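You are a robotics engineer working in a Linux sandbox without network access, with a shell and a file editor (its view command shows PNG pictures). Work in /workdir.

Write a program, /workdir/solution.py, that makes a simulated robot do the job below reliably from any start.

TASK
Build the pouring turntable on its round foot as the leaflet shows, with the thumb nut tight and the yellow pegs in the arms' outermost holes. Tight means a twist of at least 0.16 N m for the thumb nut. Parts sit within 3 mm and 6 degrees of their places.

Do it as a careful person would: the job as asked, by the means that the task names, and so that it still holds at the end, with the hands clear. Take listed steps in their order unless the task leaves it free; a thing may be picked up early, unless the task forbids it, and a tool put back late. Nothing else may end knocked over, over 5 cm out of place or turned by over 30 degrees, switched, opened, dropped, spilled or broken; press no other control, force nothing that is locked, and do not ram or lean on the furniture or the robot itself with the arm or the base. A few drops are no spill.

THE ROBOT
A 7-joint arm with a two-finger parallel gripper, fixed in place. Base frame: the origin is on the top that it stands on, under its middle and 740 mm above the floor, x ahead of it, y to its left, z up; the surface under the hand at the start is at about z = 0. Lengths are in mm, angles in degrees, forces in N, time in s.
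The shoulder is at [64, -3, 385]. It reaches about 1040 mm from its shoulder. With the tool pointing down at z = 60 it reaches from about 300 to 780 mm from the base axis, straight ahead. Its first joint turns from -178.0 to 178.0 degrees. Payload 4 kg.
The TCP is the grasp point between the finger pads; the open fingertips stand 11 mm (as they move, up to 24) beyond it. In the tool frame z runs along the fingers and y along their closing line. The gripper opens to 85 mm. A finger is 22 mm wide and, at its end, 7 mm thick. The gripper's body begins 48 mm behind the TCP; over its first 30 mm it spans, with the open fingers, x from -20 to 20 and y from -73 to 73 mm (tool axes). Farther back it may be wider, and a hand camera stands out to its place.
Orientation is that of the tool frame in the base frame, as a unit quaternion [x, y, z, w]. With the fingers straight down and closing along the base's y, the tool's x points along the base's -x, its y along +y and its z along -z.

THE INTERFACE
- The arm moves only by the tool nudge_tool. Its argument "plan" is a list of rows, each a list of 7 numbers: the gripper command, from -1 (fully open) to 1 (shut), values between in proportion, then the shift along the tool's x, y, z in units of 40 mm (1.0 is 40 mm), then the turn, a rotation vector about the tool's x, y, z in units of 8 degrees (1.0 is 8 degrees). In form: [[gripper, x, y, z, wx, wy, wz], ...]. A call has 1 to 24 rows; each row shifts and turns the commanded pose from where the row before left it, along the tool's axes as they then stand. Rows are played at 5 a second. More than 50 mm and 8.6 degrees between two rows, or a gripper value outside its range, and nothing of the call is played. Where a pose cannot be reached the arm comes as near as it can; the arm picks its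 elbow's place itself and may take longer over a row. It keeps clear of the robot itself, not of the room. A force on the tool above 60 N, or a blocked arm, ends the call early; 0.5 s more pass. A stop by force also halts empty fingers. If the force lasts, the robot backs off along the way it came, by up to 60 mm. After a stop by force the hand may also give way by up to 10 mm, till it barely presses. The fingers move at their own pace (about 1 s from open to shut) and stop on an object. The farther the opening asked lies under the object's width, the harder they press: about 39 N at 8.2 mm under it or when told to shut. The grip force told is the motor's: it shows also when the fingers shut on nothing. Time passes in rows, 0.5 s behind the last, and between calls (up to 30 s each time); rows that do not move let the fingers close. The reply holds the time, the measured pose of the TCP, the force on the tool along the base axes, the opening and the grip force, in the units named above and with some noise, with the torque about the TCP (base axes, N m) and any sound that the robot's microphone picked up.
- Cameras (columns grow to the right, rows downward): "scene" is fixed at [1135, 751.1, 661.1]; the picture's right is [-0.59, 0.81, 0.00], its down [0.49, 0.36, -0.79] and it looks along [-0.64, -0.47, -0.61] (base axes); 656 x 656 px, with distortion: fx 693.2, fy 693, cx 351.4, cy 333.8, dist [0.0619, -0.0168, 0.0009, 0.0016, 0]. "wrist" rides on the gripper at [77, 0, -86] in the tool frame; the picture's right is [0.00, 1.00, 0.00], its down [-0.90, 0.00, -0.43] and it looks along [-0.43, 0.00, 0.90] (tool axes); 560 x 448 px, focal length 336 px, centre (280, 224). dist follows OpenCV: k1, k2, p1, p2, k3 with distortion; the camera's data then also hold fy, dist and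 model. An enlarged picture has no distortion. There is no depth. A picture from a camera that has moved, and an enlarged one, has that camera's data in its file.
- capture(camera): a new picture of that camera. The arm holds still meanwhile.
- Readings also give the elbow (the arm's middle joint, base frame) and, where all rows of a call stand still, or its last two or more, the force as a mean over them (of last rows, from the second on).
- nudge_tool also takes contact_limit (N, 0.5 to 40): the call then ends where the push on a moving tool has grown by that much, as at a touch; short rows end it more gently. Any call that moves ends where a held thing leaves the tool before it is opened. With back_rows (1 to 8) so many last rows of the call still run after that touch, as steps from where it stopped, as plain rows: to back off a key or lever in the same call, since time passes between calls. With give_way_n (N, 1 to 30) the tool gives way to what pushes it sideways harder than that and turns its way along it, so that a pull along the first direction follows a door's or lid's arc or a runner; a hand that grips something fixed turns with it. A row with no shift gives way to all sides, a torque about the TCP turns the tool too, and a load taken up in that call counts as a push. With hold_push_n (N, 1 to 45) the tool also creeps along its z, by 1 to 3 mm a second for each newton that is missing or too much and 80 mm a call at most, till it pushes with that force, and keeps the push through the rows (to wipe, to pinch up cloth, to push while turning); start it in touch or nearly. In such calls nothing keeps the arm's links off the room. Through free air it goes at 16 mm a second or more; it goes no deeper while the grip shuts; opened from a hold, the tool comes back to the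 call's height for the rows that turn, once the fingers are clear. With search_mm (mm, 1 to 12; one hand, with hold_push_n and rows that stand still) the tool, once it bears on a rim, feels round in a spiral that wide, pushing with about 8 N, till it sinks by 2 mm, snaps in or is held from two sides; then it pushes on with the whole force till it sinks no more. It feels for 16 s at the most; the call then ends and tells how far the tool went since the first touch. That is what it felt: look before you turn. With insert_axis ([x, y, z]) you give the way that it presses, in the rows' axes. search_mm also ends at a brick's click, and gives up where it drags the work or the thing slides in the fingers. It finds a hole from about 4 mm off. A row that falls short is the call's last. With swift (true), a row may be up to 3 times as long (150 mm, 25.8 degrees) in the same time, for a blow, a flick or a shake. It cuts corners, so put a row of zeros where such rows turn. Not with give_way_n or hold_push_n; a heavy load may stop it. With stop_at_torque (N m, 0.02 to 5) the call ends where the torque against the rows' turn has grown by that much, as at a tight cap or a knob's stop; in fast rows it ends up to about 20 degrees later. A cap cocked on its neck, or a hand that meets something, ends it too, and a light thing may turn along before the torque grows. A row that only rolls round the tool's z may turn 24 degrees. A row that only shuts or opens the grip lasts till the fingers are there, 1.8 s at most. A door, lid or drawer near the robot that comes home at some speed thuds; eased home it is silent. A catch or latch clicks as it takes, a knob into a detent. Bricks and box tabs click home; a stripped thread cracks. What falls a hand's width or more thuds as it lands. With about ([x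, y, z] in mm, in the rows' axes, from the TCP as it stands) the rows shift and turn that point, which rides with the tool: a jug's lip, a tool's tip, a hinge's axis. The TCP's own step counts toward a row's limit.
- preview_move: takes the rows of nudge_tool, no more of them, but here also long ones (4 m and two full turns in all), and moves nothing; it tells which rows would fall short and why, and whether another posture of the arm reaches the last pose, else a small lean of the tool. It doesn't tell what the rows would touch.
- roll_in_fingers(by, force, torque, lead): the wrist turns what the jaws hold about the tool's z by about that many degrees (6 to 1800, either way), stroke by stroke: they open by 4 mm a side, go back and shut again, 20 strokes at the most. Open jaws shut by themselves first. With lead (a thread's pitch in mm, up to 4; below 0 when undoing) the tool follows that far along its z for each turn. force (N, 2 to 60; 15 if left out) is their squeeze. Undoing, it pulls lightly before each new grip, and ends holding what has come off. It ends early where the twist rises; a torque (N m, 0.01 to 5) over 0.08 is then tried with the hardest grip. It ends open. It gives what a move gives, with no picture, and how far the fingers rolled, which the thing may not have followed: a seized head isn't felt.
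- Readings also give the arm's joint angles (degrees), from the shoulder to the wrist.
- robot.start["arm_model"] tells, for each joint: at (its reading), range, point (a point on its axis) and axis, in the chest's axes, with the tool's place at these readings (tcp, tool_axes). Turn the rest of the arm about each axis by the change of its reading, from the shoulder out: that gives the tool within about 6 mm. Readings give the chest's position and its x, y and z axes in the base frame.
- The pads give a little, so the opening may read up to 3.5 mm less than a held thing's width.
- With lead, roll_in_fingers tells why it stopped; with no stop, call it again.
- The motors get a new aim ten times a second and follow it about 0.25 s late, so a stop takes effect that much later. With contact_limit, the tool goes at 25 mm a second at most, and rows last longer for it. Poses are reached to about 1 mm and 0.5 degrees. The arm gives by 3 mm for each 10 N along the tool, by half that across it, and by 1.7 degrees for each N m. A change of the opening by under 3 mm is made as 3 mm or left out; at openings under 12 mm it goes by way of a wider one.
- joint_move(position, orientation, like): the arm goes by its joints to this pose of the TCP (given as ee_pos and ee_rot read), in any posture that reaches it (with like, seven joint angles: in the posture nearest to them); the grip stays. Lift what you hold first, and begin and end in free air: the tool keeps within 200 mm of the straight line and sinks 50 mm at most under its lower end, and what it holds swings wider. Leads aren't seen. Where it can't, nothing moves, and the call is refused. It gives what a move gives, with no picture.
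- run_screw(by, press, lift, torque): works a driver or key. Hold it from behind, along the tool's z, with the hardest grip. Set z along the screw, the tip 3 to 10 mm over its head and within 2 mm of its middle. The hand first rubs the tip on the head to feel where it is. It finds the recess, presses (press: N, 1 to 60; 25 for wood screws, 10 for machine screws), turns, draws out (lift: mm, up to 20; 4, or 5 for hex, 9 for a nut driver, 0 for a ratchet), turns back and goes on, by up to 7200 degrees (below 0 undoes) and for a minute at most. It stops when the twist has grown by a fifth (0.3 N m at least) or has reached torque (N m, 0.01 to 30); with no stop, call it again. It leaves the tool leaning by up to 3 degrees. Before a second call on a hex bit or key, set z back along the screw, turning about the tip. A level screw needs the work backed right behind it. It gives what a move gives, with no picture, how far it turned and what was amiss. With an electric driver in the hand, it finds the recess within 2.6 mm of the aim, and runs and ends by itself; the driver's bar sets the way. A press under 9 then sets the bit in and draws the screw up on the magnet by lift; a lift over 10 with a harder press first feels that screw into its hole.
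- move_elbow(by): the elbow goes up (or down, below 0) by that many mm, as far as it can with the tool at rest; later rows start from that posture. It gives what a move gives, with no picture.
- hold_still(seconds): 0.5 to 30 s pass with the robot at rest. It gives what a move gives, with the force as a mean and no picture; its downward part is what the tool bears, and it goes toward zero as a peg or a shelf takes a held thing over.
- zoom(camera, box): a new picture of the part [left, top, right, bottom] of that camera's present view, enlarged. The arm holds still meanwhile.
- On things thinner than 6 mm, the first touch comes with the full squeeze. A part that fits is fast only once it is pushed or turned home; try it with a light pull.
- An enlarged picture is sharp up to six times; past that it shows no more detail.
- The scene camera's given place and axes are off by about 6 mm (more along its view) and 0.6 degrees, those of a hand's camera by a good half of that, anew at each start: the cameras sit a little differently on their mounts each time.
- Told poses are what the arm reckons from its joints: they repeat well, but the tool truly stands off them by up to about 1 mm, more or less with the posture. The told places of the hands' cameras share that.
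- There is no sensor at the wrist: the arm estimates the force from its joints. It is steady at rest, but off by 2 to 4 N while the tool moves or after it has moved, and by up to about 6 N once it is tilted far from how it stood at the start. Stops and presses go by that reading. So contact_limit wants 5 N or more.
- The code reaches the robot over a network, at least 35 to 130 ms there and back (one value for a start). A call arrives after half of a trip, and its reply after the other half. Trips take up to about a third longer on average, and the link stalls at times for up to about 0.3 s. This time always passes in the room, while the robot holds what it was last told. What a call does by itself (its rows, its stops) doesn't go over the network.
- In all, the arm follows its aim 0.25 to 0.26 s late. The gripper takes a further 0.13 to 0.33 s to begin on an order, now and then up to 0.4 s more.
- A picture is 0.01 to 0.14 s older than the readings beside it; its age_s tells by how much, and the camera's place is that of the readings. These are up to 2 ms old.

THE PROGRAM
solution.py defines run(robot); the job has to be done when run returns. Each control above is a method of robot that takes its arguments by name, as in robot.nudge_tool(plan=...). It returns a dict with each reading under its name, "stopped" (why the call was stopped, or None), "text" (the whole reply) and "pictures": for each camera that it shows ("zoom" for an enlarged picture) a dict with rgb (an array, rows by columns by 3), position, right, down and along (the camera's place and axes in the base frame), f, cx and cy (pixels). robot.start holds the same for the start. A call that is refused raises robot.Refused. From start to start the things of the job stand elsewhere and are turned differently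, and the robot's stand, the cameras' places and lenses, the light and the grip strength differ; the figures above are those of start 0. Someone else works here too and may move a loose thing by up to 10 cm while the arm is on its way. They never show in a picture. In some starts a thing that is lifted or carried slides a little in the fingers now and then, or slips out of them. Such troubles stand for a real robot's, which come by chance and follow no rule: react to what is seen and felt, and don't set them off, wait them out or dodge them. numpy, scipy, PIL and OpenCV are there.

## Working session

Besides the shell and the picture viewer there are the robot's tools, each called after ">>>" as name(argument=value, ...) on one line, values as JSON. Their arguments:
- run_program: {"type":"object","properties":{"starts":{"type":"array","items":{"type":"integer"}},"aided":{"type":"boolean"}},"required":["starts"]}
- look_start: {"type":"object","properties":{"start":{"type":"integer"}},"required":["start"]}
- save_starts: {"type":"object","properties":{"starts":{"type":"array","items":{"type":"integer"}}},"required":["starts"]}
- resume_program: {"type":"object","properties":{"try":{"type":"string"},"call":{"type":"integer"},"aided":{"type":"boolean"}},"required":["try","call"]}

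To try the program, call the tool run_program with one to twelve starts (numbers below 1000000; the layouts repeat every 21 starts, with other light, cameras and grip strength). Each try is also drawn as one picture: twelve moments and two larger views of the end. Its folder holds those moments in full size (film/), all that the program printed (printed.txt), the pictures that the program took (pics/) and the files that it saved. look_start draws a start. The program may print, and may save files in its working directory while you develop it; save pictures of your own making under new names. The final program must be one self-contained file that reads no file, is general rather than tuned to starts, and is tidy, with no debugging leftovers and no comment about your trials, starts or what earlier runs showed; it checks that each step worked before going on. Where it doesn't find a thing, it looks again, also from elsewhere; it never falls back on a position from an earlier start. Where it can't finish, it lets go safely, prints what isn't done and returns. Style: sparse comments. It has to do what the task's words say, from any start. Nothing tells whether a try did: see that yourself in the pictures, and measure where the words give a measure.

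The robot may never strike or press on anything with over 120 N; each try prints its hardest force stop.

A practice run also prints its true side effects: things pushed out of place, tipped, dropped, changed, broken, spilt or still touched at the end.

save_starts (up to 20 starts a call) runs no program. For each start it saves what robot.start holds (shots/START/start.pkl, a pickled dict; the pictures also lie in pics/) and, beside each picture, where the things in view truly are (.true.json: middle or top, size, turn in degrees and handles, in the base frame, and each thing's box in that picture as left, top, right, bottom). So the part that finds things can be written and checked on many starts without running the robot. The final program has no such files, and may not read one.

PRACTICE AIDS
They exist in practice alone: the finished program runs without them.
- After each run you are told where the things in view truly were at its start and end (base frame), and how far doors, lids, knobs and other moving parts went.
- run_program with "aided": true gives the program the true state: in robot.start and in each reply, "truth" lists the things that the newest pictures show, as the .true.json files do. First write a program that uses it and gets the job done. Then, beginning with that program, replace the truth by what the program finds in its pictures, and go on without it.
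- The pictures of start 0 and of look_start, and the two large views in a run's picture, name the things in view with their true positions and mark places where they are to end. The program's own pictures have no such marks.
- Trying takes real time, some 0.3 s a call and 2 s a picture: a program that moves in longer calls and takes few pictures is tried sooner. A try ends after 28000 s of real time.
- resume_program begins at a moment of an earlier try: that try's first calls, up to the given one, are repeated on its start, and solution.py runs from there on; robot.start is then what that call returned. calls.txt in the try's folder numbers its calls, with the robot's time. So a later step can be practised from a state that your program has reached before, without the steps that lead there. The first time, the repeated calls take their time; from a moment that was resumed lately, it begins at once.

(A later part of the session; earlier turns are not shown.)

View /workdir/start0/pics/000_scene.png

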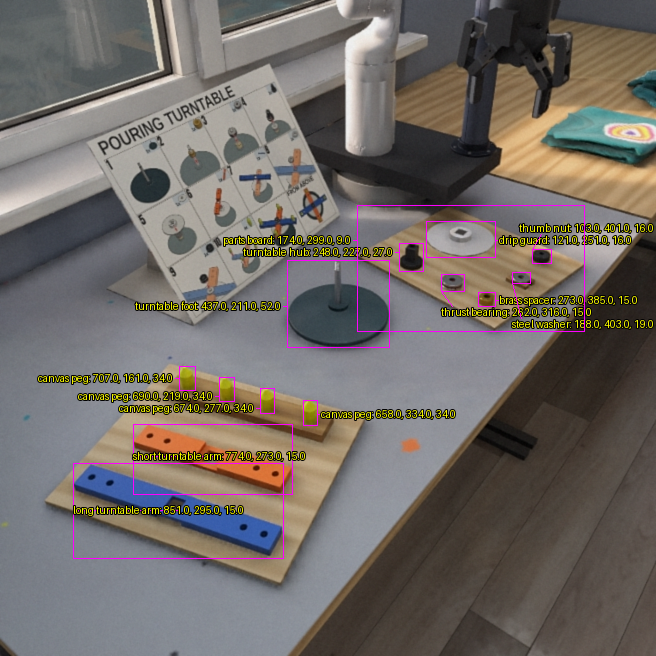

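```bash
cd /workdir; cat runs/005_start0/printed.txt | cut -c1-260 | tail -n +230 | head -120; head -c 1500 runs/005_start0/calls.txt; ls runs/005_start0 | tail -30
```

```text
entry error [0.49 0.21] [-0.07 -0.06  0.03] [ 0.8 -0.9  0.5]
down steel washer left [ 0.19 -0.09  0.2 ] short 0 [-1.6 -1.5  4.4] None
  !! t 190.9 [437.0, 211.2, 110.7] [0.7, -1.7, 1.1] w 40.3 ['mean force: [0.04, -1.54, 2.27]'] 
  !! t 192.3 [436.7, 211.0, 150.7] [0.0, -1.2, 0.3] w 40.3 ['mean force: [0.22, -1.0, 0.79]'] 
  [v37 t=192.3 off=[0.98 0.19 0.15] noise=0.046 light=177]
    scan v37 steel washer: [437. 211.  91.]@0=0.70
    fit v37 steel washer: [436.97 210.79  90.86] yaw 0.0 tilt 0.3 score 0.77 [0.67 0.88]
placed steel washer [-0.01 -0.15 -0.16] [0.11 0.31 0.  ] 0.7729885057471264
    scan v1 thumb nut: [436. 210.  23.]@0=0.58 [256. 235.  23.]@0=0.40
    scan v2 thumb nut: [104. 402.  23.]@0=0.91 [440. 209.  23.]@0=0.53
  !! t 196.5 [103.1, 401.4, 96.5] [1.2, -1.8, 1.6] w 60.5 ['mean force: [1.03, -1.63, 1.31]'] 
  [v38 t=196.5 off=[0.92 0.21 0.09] noise=0.046 light=173]
    scan v38 thumb nut: [103. 401.  23.]@0=0.77
    fit v38 thumb nut: [103.3  400.76  22.44] yaw 0.0 tilt 0.0 score 0.86 [1.   0.72]
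    fit v38 thumb nut: [103.31 400.88  22.72] yaw 0.0 tilt 0.0 score 0.86 [1.   0.72]
  !! t 198.0 [103.4, 401.0, 54.9] [0.0, -1.1, 1.5] w 40.3 ['mean force: [0.38, -1.05, 0.97]'] 
  !! t 200.9 [103.4, 401.0, 36.0] [1.5, -2.6, 1.8] w 30.0 ['mean force: [1.45, -2.5, 1.59]'] 
picked thumb nut None 30.0 [0.09 0.12 0.56] [ 1.5 -2.6  1.8]
  !! t 206.1 [418.1, 192.0, 143.3] [-0.5, -1.4, 0.4] w 28.3 ['mean force: [-0.36, -1.57, -0.16]'] 
  [v39 t=206.1 off=[0.98 0.33 0.13] noise=0.059 light=107]
    scan v39 thumb nut: [418. 192. 130.]@-39=0.55
    fit v39 thumb nut: [417.67 191.62 130.  ] yaw -38.9 tilt 0.4 score 0.76 [0.95 0.57]
held thumb nut expected [-0.14  0.   13.28] moved [-0.42  0.   -0.01] [-0.13  0.17  0.  ]
  [v40 t=206.1 off=[0.99 0.33 0.13] noise=0.044 light=167]
    scan v40 spindle: [437. 211. 104.]@0=0.63
    fit v40 spindle: [436.92 210.94 104.02] yaw 0.0 tilt 0.0 score 0.92 [0.85 0.95 1.   0.88]
  !! t 207.7 [437.5, 211.9, 139.2] [1.1, -1.8, 1.4] w 28.3 ['mean force: [1.29, -1.62, 1.09]'] 
  !! t 209.1 [437.7, 211.0, 132.7] [-0.1, -0.8, 0.9] w 28.3 ['mean force: [0.05, -0.77, 0.91]'] 
entry error [ 0.35 -0.33] [ 0.04 -0.01 -0.08] [-0.1 -0.8  0.9]
  !! t 210.6 [436.9, 211.2, 126.5] [0.6, -1.0, 1.5] w 28.3 ["stopped in row 5: the force on the tool changed by as much as was asked; the commanded pose now lies on the row's line, as far along as the tool got"] 
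down thumb nut left [-0.45 -0.13  8.21] short 0 [ 0.6 -1.   1.5] stopped in row 5: the force on the tool changed by as much as was asked; the commanded pose now lies on the row's line, as far along as the tool got
  !! t 276.2 [436.9, 210.7, 123.2] [0.8, -1.7, 1.6] w 42.7 ['mean force: [0.95, -1.89, 1.72]', 'fingers rolled: 1010.0', 'strokes: 6'] 
t: 276.2
ee_pos: [436.9, 210.7, 123.2]
ee_rot: [0.543, 0.84, 0.009, -0.003]
ft_force: [0.8, -1.7, 1.6]
mean force: [0.95, -1.89, 1.72]
torque: [0.17, 0.01, -0.04]
gripper_width: 42.7
gripper_force: 0.0
joint angles: [16.8, 42.0, -17.2, 109.6, -158.7, -30.7, -113.9]
elbow: [330.1, 75.9, 699.0]
chest position: [0.1, -0.1, 384.7]
chest axes: [[1.0, 0.0, 0.0], [0.0, 1.0, 0.0], [0.0, 0.0, 1.0]]
fingers rolled: 1010.0
strokes: 6
  !! t 337.6 [436.6, 211.6, 120.7] [0.6, -1.4, 0.5] w 42.7 ['mean force: [0.35, -1.3, 0.43]', 'fingers rolled: 770.0', 'strokes: 5'] 
t: 337.6
ee_pos: [436.6, 211.6, 120.7]
ee_rot: [0.845, 0.535, 0.013, 0.002]
ft_force: [0.6, -1.4, 0.5]
mean force: [0.35, -1.3, 0.43]
torque: [0.25, 0.01, -0.07]
gripper_width: 42.7
gripper_force: 0.0
joint angles: [25.1, 40.7, -6.2, 110.7, -170.9, -27.6, -153.1]
elbow: [310.1, 111.0, 704.0]
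chest position: [0.1, -0.1, 384.7]
chest axes: [[1.0, 0.0, 0.0], [0.0, 1.0, 0.0], [0.0, 0.0, 1.0]]
fingers rolled: 770.0
strokes: 5
  !! t 388.4 [436.2, 210.9, 118.6] [-0.3, -2.1, 2.0] w 42.7 ['mean force: [-0.33, -1.79, 1.77]', 'fingers rolled: 361.0', 'strokes: 5', 'stopped: the twist at the wrist rose to the torque asked for'] 
t: 388.4
ee_pos: [436.2, 210.9, 118.6]
ee_rot: [-0.433, 0.901, 0.0, 0.012]
ft_force: [-0.3, -2.1, 2.0]
mean force: [-0.33, -1.79, 1.77]
torque: [0.37, -0.15, 0.03]
gripper_width: 42.7
gripper_force: 0.1
joint angles: [-0.8, 51.7, -46.9, 109.8, -123.4, -43.5, -28.1]
elbow: [387.0, -12.0, 648.8]
chest position: [0.1, -0.1, 384.7]
chest axes: [[1.0, 0.0, 0.0], [0.0, 1.0, 0.0], [0.0, 0.0, 1.0]]
fingers rolled: 361.0
strokes: 5
stopped: the twist at the wrist rose to the torque asked for
  !! t 389.6 [436.2, 210.9, 118.6] [-0.1, -2.2, 2.0] w 39.6 ['mean force: [-0.25, -2.11, 1.87]'] 
  !! t 391.0 [435.7, 210.8, 150.2] [0.9, -1.4, -0.2] w 39.6 ['mean force: [0.59, -1.35, 0.19]'] 
  [v41 t=391.0 off=[0.53 0.04 0.18] noise=0.048 light=162]
    scan v41 thumb nut: [437. 212. 105.]@0=0.64
    fit v41 thumb nut: [437.05 211.21 105.9 ] yaw -0.0 tilt 0.6 score 0.86 [1.   0.72]
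placed thumb nut [0.13 0.27 0.88] [-0.52  0.3   0.  ] 0.8620689655172413
    scan v1 peg: [691. 218.  56.]@0=0.86 [675. 276.  56.]@0=0.80 [707. 162.  56.]@0=0.79 [660. 334.  56.]@0=0.79 [375. -53.  56.]@0=0.12
    scan v2 peg: [270. 384.  56.]@0=0.24 [351.  10.  56.]@0=0.15 [294.  -4.  56.]@0=0.09 [386. -37.  56.]@0=0.07 [323. -44.  56.]@0=0.06
  !! t 398.1 [683.7, 216.9, 175.2] [0.3, -2.8, 0.9] w 48.7 ['out of reach, approached as far as the arm can: row 4 (row 4: joint 5, 7 at its end (1 is at the shoulder); short by 7.0 mm and 7.0 degrees)'] 
  [v42 t=398.1 off=[0.8  0.13 0.25] noise=0.054 light=152]
    scan v42 peg: [691. 219.  56.]@0=0.94
    fit v42 peg: [690.61 219.14  55.76] yaw 0.0 tilt 0.0 score 1.00 [1. 1. 1. 1.]
    fit v42 peg: [690.67 219.17  55.96] yaw 0.0 tilt 0.0 score 0.99 [0.97 1.   1.   0.97]
  !! t 399.5 [684.8, 215.9, 165.1] [0.5, -1.8, 1.7] w 27.6 ['out of reach, approached as far as the arm can: row 1 (row 1: joint 5, 7 at its end (1 is at the shoulder); short by 20.0 mm and 2.0 degrees)'] 
  !! t 401.1 [687.2, 215.0, 142.4] [1.1, -1.0, 0.1] w 27.6 ['out of reach, approached as far as the arm can: row 4 (row 4: joint 5, 7 at its end (1 is at the shoulder); short by 8.0 mm and 1.0 degrees)'] 
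  !! t 402.5 [687.2, 214.9, 142.4] [1.3, -0.8, 1.2] w 0.0 ['mean force: [1.3, -0.89, 1.14]'] 
picked peg None 0.0 [-3.47 -4.27 91.14] [ 1.3 -0.8  1.2]
  !! t 406.0 [446.9, 270.1, 230.3] [0.5, -1.4, 0.8] w 0.0 ['out of reach, approached as far as the arm can: row 9 (row 9: joint 5, 7 at its end (1 is at the shoulder); short by 32.0 mm and 1.0 degrees)'] 
  [v43 t=406.0 off=[1.14 0.16 0.29] noise=0.046 light=182]
    scan v43 peg: [446. 267. 144.]@18=0.00
    fit v43 peg: [449.59 274.29 143.94] yaw 17.9 tilt 0.6 score 0.07 [0.   0.25 0.   0.03]
held peg expected [ 5.04  0.   86.47] moved [-0.22 -0.24 -0.25] [ 0.14 -0.23  0.  ]
  [v44 t=406.0 off=[0.92 0.15 0.1 ] noise=0.042 light=149]
    scan v44 peg hole: [437. 293.  86.]@0=0.18
    fit v44 peg hole: [436.65 293.2   86.5 ] yaw -0.0 tilt 0.0 score 0.17 [0.17]
  !! t 407.0 [441.7, 279.1, 227.3] [1.2, -1.3, 0.7] w 0.0 ['out of reach, approached as far as the arm can: row 1 (row 1: joint 5, 7 at its end (1 is at the shoulder); short by 14.0 mm and 1.0 degrees)'] 
  !! t 408.6 [437.9, 284.4, 222.1] [0.8, -2.6, 0.1] w 0.0 ['out of reach, approached as far as the arm can: row 5 (row 5: joint 5, 7 at its end (1 is at the shoulder); short by 5.0 mm and 1.0 degrees)'] 
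entry error [ 4.83 -5.17] [0.63 0.13 0.65] [ 0.8 -2.6  0.1]
down peg left [ 1.93 -2.97 -1.1 ] short 0 [ 1.1 -1.2 -0.3] None
  !! t 412.0 [435.0, 286.6, 204.6] [1.4, -1.3, -0.1] w 28.1 ['mean force: [1.23, -1.32, 0.03]'] 
  !! t 413.5 [435.6, 286.7, 235.4] [0.9, -2.0, -0.6] w 28.1 ['mean force: [0.76, -2.11, -0.34]'] 
  [v45 t=413.5 off=[0.84 0.58 0.23] noise=0.044 light=156]
    scan v45 peg: [433. 289. 120.]@-0=0.00
    fit v45 peg: [436.58 293.11 128.7 ] yaw -0.0 tilt 0.6 score 0.07 [0.11 0.17 0.   0.  ]
placed peg [-0.07 -0.09  9.2 ] [-0.59  0.25  0.  ] 0.06944444444444445
  !! t 414.9 [458.6, 285.1, 235.2] [0.3, -1.1, 1.5] w 48.0 ['out of reach, approached as far as the arm can: row 1 (row 1: joint 5, 7 at its end (1 is at the shoulder); short by 10.0 mm and 2.0 degrees)'] 
  [v46 t=414.9 off=[ 1.05  0.19 -0.02] noise=0.044 light=158]
    scan v46 peg: [661. 262.  56.]@0=0.00
    fit v46 peg: [661.1  261.97  56.  ] yaw 0.0 tilt 0.0 score 0.00 [nan nan nan nan]
    fit v46 peg: [661.1  261.97  56.  ] yaw 0.0 tilt 0.0 score 0.00 [nan nan nan nan]
  !! t 416.5 [508.0, 277.5, 200.1] [2.0, -1.5, 0.0] w 28.1 ['out of reach, approached as far as the arm can: row 2 (row 2: joint 5, 7 at its end (1 is at the shoulder); short by 11.0 mm and 2.0 degrees)'] 
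  !! t 419.2 [543.1, 271.8, 166.3] [0.0, -0.3, 1.6] w 28.1 ['out of reach, approached as far as the arm can: row 7 (row 7: joint 5, 7 at its end (1 is at the shoulder); short by 7.0 mm and 1.0 degrees)'] 
  !! t 420.6 [543.1, 272.0, 166.5] [2.2, -2.5, 0.6] w 0.0 ['mean force: [1.91, -1.91, 0.83]'] 
1 3.8 s nudge_tool
2 3.8 s capture
3 6.8 s nudge_tool
4 6.9 s capture
5 10.2 s nudge_tool
6 10.2 s zoom
7 14.3 s nudge_tool
8 14.3 s zoom
9 18.0 s nudge_tool
10 18.0 s zoom
11 21.6 s nudge_tool
12 21.7 s zoom
13 25.7 s nudge_tool
14 25.7 s zoom
15 27.2 s nudge_tool
16 28.6 s nudge_tool
17 29.8 s nudge_tool
18 31.0 s nudge_tool
19 34.3 s nudge_tool
20 34.4 s zoom
21 34.5 s zoom
22 36.0 s nudge_tool
23 37.5 s nudge_tool
24 41.9 s nudge_tool
25 43.0 s nudge_tool
26 45.0 s nudge_tool
27 45.0 s zoom
28 48.4 s nudge_tool
29 48.5 s zoom
30 49.9 s nudge_tool
31 51.5 s nudge_tool
32 52.7 s nudge_tool
33 53.8 s nudge_tool
34 56.8 s nudge_tool
35 56.8 s zoom
36 57.0 s zoom
37 58.4 s nudge_tool
38 59.8 s nudge_tool
39 64.0 s nudge_tool
40 65.5 s nudge_tool
41 67.5 s nudge_tool
42 67.6 s zoom
43 71.3 s nudge_tool
44 71.4 s zoom
45 73.4 s nudge_tool
46 75.3 s nudge_tool
47 76.6 s nudge_tool
48 77.8 s nudge_tool
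49 80.8 s nudge_tool
50 80.9 s zoom
51 81.1 s zoom
52 82.5 s nudge_tool
53 83.9 s nudge_tool
54 87.6 s nudge_tool
55 89.2 s nudge_tool
56 90.8 s nudge_tool
57 90.9 s zoom
58 95.6 s nudge_tool
59 95.7 s zoom
60 97.3 s nudge_tool
61 98.8 s nudge_tool
62 100.7 s nudge_tool
63 101.8 s nudge_tool
64 102.8 s nudge_tool
65 106.2 s nudge_tool
66 106.3 s zoom
67 106.7 s zoom
68 106.8 s zoom
69 109.0 s nudge_tool
70 110.4 s nudge_tool
71 113.5 s nudge_tool
72 115.1 s nudge_tool
73 116.9 s nudge_tool
74 116.9 s zoom
75 120.7 s nudge_tool
76 120.8 s capture
77 122.5 s nudge_tool
78 123.2 s nudgv028.pkl
v029.pkl
v030.pkl
v031.pkl
v032.pkl
v033.pkl
v034.pkl
v035.pkl
v036.pkl
v037.pkl
v038.pkl
v039.pkl
v040.pkl
v041.pkl
v042.pkl
v043.pkl
v044.pkl
v045.pkl
v046.pkl
v047.pkl
v048.pkl
v049.pkl
v050.pkl
v051.pkl
v052.pkl
v053.pkl
v054.pkl
v055.pkl
v056.pkl
v057.pkl
```

```bash
cd /workdir; python3 - <<'E'
import pickle, numpy as np, json, glob
np.set_printoptions(suppress=True, precision=1, linewidth=200)
for n in range(20):
    s=pickle.load(open(f'shots/{n}/start.pkl','rb'))
    m=s['arm_model']
    f=[x for x in glob.glob(f'shots/{n}/**/*.true.json',recursive=True) if 'scene' in x][0]
    t=json.load(open(f))
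    if n==0: print(json.dumps(t)[:1500])
    print(n, s['ee_pos'], s['ee_rot'], s['joint angles'], s['chest position'], m['point'][0], m['point'][1])
E
```

```text
{"time_s": 0.0, "things": [{"name": "turntable foot", "centre": [437.0, 211.0, 52.0], "size": [160.0, 160.0, 104.0], "yaw": 170.0, "tilt": 0, "foot_top_z": [0.0, 104.0], "box": [287, 260, 389, 347]}, {"name": "brass spacer", "centre": [273.0, 385.0, 15.0], "size": [24.0, 23.0, 12.0], "yaw": 171.0, "tilt": 0, "foot_top_z": [9.0, 21.0], "box": [478, 292, 495, 306]}, {"name": "thrust bearing", "centre": [262.0, 316.0, 15.0], "size": [36.0, 34.0, 11.0], "yaw": 171.0, "tilt": 0, "foot_top_z": [9.0, 20.0], "box": [441, 274, 464, 291]}, {"name": "turntable hub", "centre": [248.0, 227.0, 27.0], "size": [40.0, 38.0, 37.0], "yaw": -169.0, "tilt": 0, "foot_top_z": [9.0, 46.0], "box": [399, 243, 423, 271]}, {"name": "drip guard", "centre": [121.0, 251.0, 16.0], "size": [124.0, 124.0, 14.0], "yaw": -179.0, "tilt": 0, "foot_top_z": [9.0, 23.0], "box": [426, 221, 495, 257]}, {"name": "short turntable arm", "centre": [774.0, 273.0, 15.0], "size": [201.0, 32.0, 12.0], "yaw": -74.0, "tilt": 0, "foot_top_z": [9.0, 21.0], "box": [133, 424, 292, 494]}, {"name": "long turntable arm", "centre": [851.0, 295.0, 15.0], "size": [252.0, 32.0, 12.0], "yaw": -74.0, "tilt": 0, "foot_top_z": [9.0, 21.0], "box": [73, 463, 283, 558]}, {"name": "steel washer", "centre": [188.0, 403.0, 19.0], "size": [30.0, 29.0, 3.0], "yaw": 171.0, "tilt": 0, "foot_top_z": [17.0, 20.0], "box": [512, 272, 530, 283]}, {"name": "canvas peg", "centre": [658.0, 334.0, 34.0], "size": [18.0, 18.0, 44.0], "yaw": -164.0, "tilt": 0, "fo
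0 [266.8, 367.6, 328.3] [0.0, 1.0, 0.0, 0.0] [55.4, 20.0, -6.9, 97.2, 2.6, 62.9, 117.0] [0.1, -0.1, 384.7] [60.0, 0.0, -128.3] [64.4, -3.1, 0.0]
1 [335.1, 315.2, 369.8] [0.0, 1.0, 0.0, 0.0] [45.3, 17.1, -4.5, 93.0, 1.4, 69.9, 129.9] [0.1, 0.0, 384.8] [60.0, 0.0, -128.3] [63.8, -3.8, 0.0]
2 [496.9, 219.6, 322.2] [0.0, 1.0, -0.001, 0.0] [6.3, 32.5, -33.2, 83.8, 18.4, 69.2, 138.0] [0.1, 0.1, 384.9] [60.0, 0.0, -128.3] [60.6, -5.3, 0.0]
3 [372.2, 345.9, 343.2] [0.0, 1.0, 0.0, 0.0] [43.0, 24.7, -7.2, 87.0, 3.3, 68.5, 129.3] [0.1, 0.0, 384.9] [60.0, 0.0, -128.3] [63.7, -3.9, 0.0]
4 [542.1, -35.1, 327.9] [0.0, 1.0, 0.002, 0.0] [23.7, 32.0, 45.6, 86.4, -23.6, 71.6, -154.9] [0.0, -0.1, 384.9] [60.0, 0.0, -128.3] [62.2, -4.9, 0.0]
5 [244.0, 449.6, 296.6] [0.0, 1.0, 0.0, 0.001] [62.6, 29.8, -7.9, 87.8, 4.5, 62.6, 108.5] [0.1, -0.1, 384.7] [60.0, 0.0, -128.3] [64.8, -2.5, 0.0]
6 [186.6, 420.1, 360.6] [0.0, 1.0, 0.0, 0.0] [69.5, 20.3, -5.1, 90.2, 1.9, 69.6, 105.1] [-0.0, 0.3, 384.8] [60.0, 0.0, -128.3] [65.0, -1.9, 0.0]
7 [461.6, 201.4, 338.5] [0.0, 1.0, 0.0, 0.0] [3.0, 26.8, -35.3, 90.0, 16.3, 68.4, 138.6] [-0.1, 0.1, 384.8] [60.0, 0.0, -128.3] [60.3, -5.4, 0.0]
8 [533.1, -104.9, 385.6] [0.0, 1.0, 0.0, 0.0] [11.2, 27.7, 38.9, 78.9, -17.3, 79.3, -152.4] [0.1, 0.0, 384.8] [60.0, 0.0, -128.3] [61.0, -5.3, 0.0]
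9 [419.2, 183.9, 284.4] [0.0, 1.0, 0.0, 0.0] [1.7, 24.9, -34.8, 104.3, 16.9, 56.0, 136.4] [0.0, 0.0, 384.8] [60.0, 0.0, -128.3] [60.2, -5.4, 0.0]
10 [192.1, 418.2, 337.3] [0.0, 1.0, 0.0, 0.0] [69.5, 21.4, -3.9, 93.1, 1.5, 65.5, 106.3] [-0.1, -0.2, 384.8] [60.0, 0.0, -128.3] [65.0, -1.9, 0.0]
11 [578.4, 83.2, 280.8] [0.0, 1.0, 0.0, 0.0] [-18.8, 46.3, -53.9, 79.6, 37.7, 72.9, 142.5] [-0.1, -0.1, 385.0] [60.0, 0.0, -128.3] [58.3, -5.1, 0.0]
12 [541.9, -42.4, 377.6] [0.0, 1.0, 0.0, 0.0] [21.0, 28.6, 42.7, 80.4, -19.3, 78.4, -158.0] [0.1, -0.0, 384.9] [60.0, 0.0, -128.3] [61.9, -5.0, 0.0]
13 [444.9, 166.9, 381.2] [0.0, 1.0, 0.0, 0.0] [-10.1, 23.4, -48.3, 90.2, 17.9, 74.5, 139.3] [0.1, 0.3, 384.8] [60.0, 0.0, -128.3] [59.1, -5.3, 0.0]
14 [421.4, 270.2, 325.8] [0.0, 1.0, 0.0, 0.0] [25.7, 24.6, -15.8, 91.6, 7.2, 64.9, 136.8] [-0.0, -0.1, 384.7] [60.0, 0.0, -128.3] [62.3, -4.8, 0.0]
15 [536.2, 88.8, 323.8] [0.0, 1.0, 0.0, 0.0] [-20.6, 38.4, -54.7, 84.2, 31.9, 73.8, 142.9] [0.1, -0.0, 384.8] [60.0, 0.0, -128.3] [58.1, -5.0, 0.0]
16 [470.1, 272.7, 371.9] [0.0, 1.0, 0.0, 0.0] [23.8, 27.7, -15.7, 77.6, 7.5, 75.7, 140.4] [-0.0, 0.0, 384.8] [60.0, 0.0, -128.3] [62.2, -4.9, 0.0]
17 [454.7, 210.3, 310.2] [0.0, 1.0, 0.0, 0.0] [5.7, 27.8, -33.1, 93.7, 16.6, 63.4, 136.9] [0.0, 0.1, 384.9] [60.0, 0.0, -128.3] [60.5, -5.3, 0.0]
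18 [462.9, 200.2, 368.3] [0.0, 1.0, 0.0, 0.0] [1.8, 25.6, -37.1, 86.3, 15.8, 73.4, 139.3] [-0.1, 0.1, 384.8] [60.0, 0.0, -128.3] [60.2, -5.4, 0.0]
19 [450.0, 217.4, 299.5] [0.001, 1.0, 0.001, 0.0] [9.8, 27.5, -28.2, 94.9, 14.4, 61.1, 137.6] [0.0, -0.2, 384.9] [60.0, 0.0, -128.3] [60.9, -5.3, 0.0]
```

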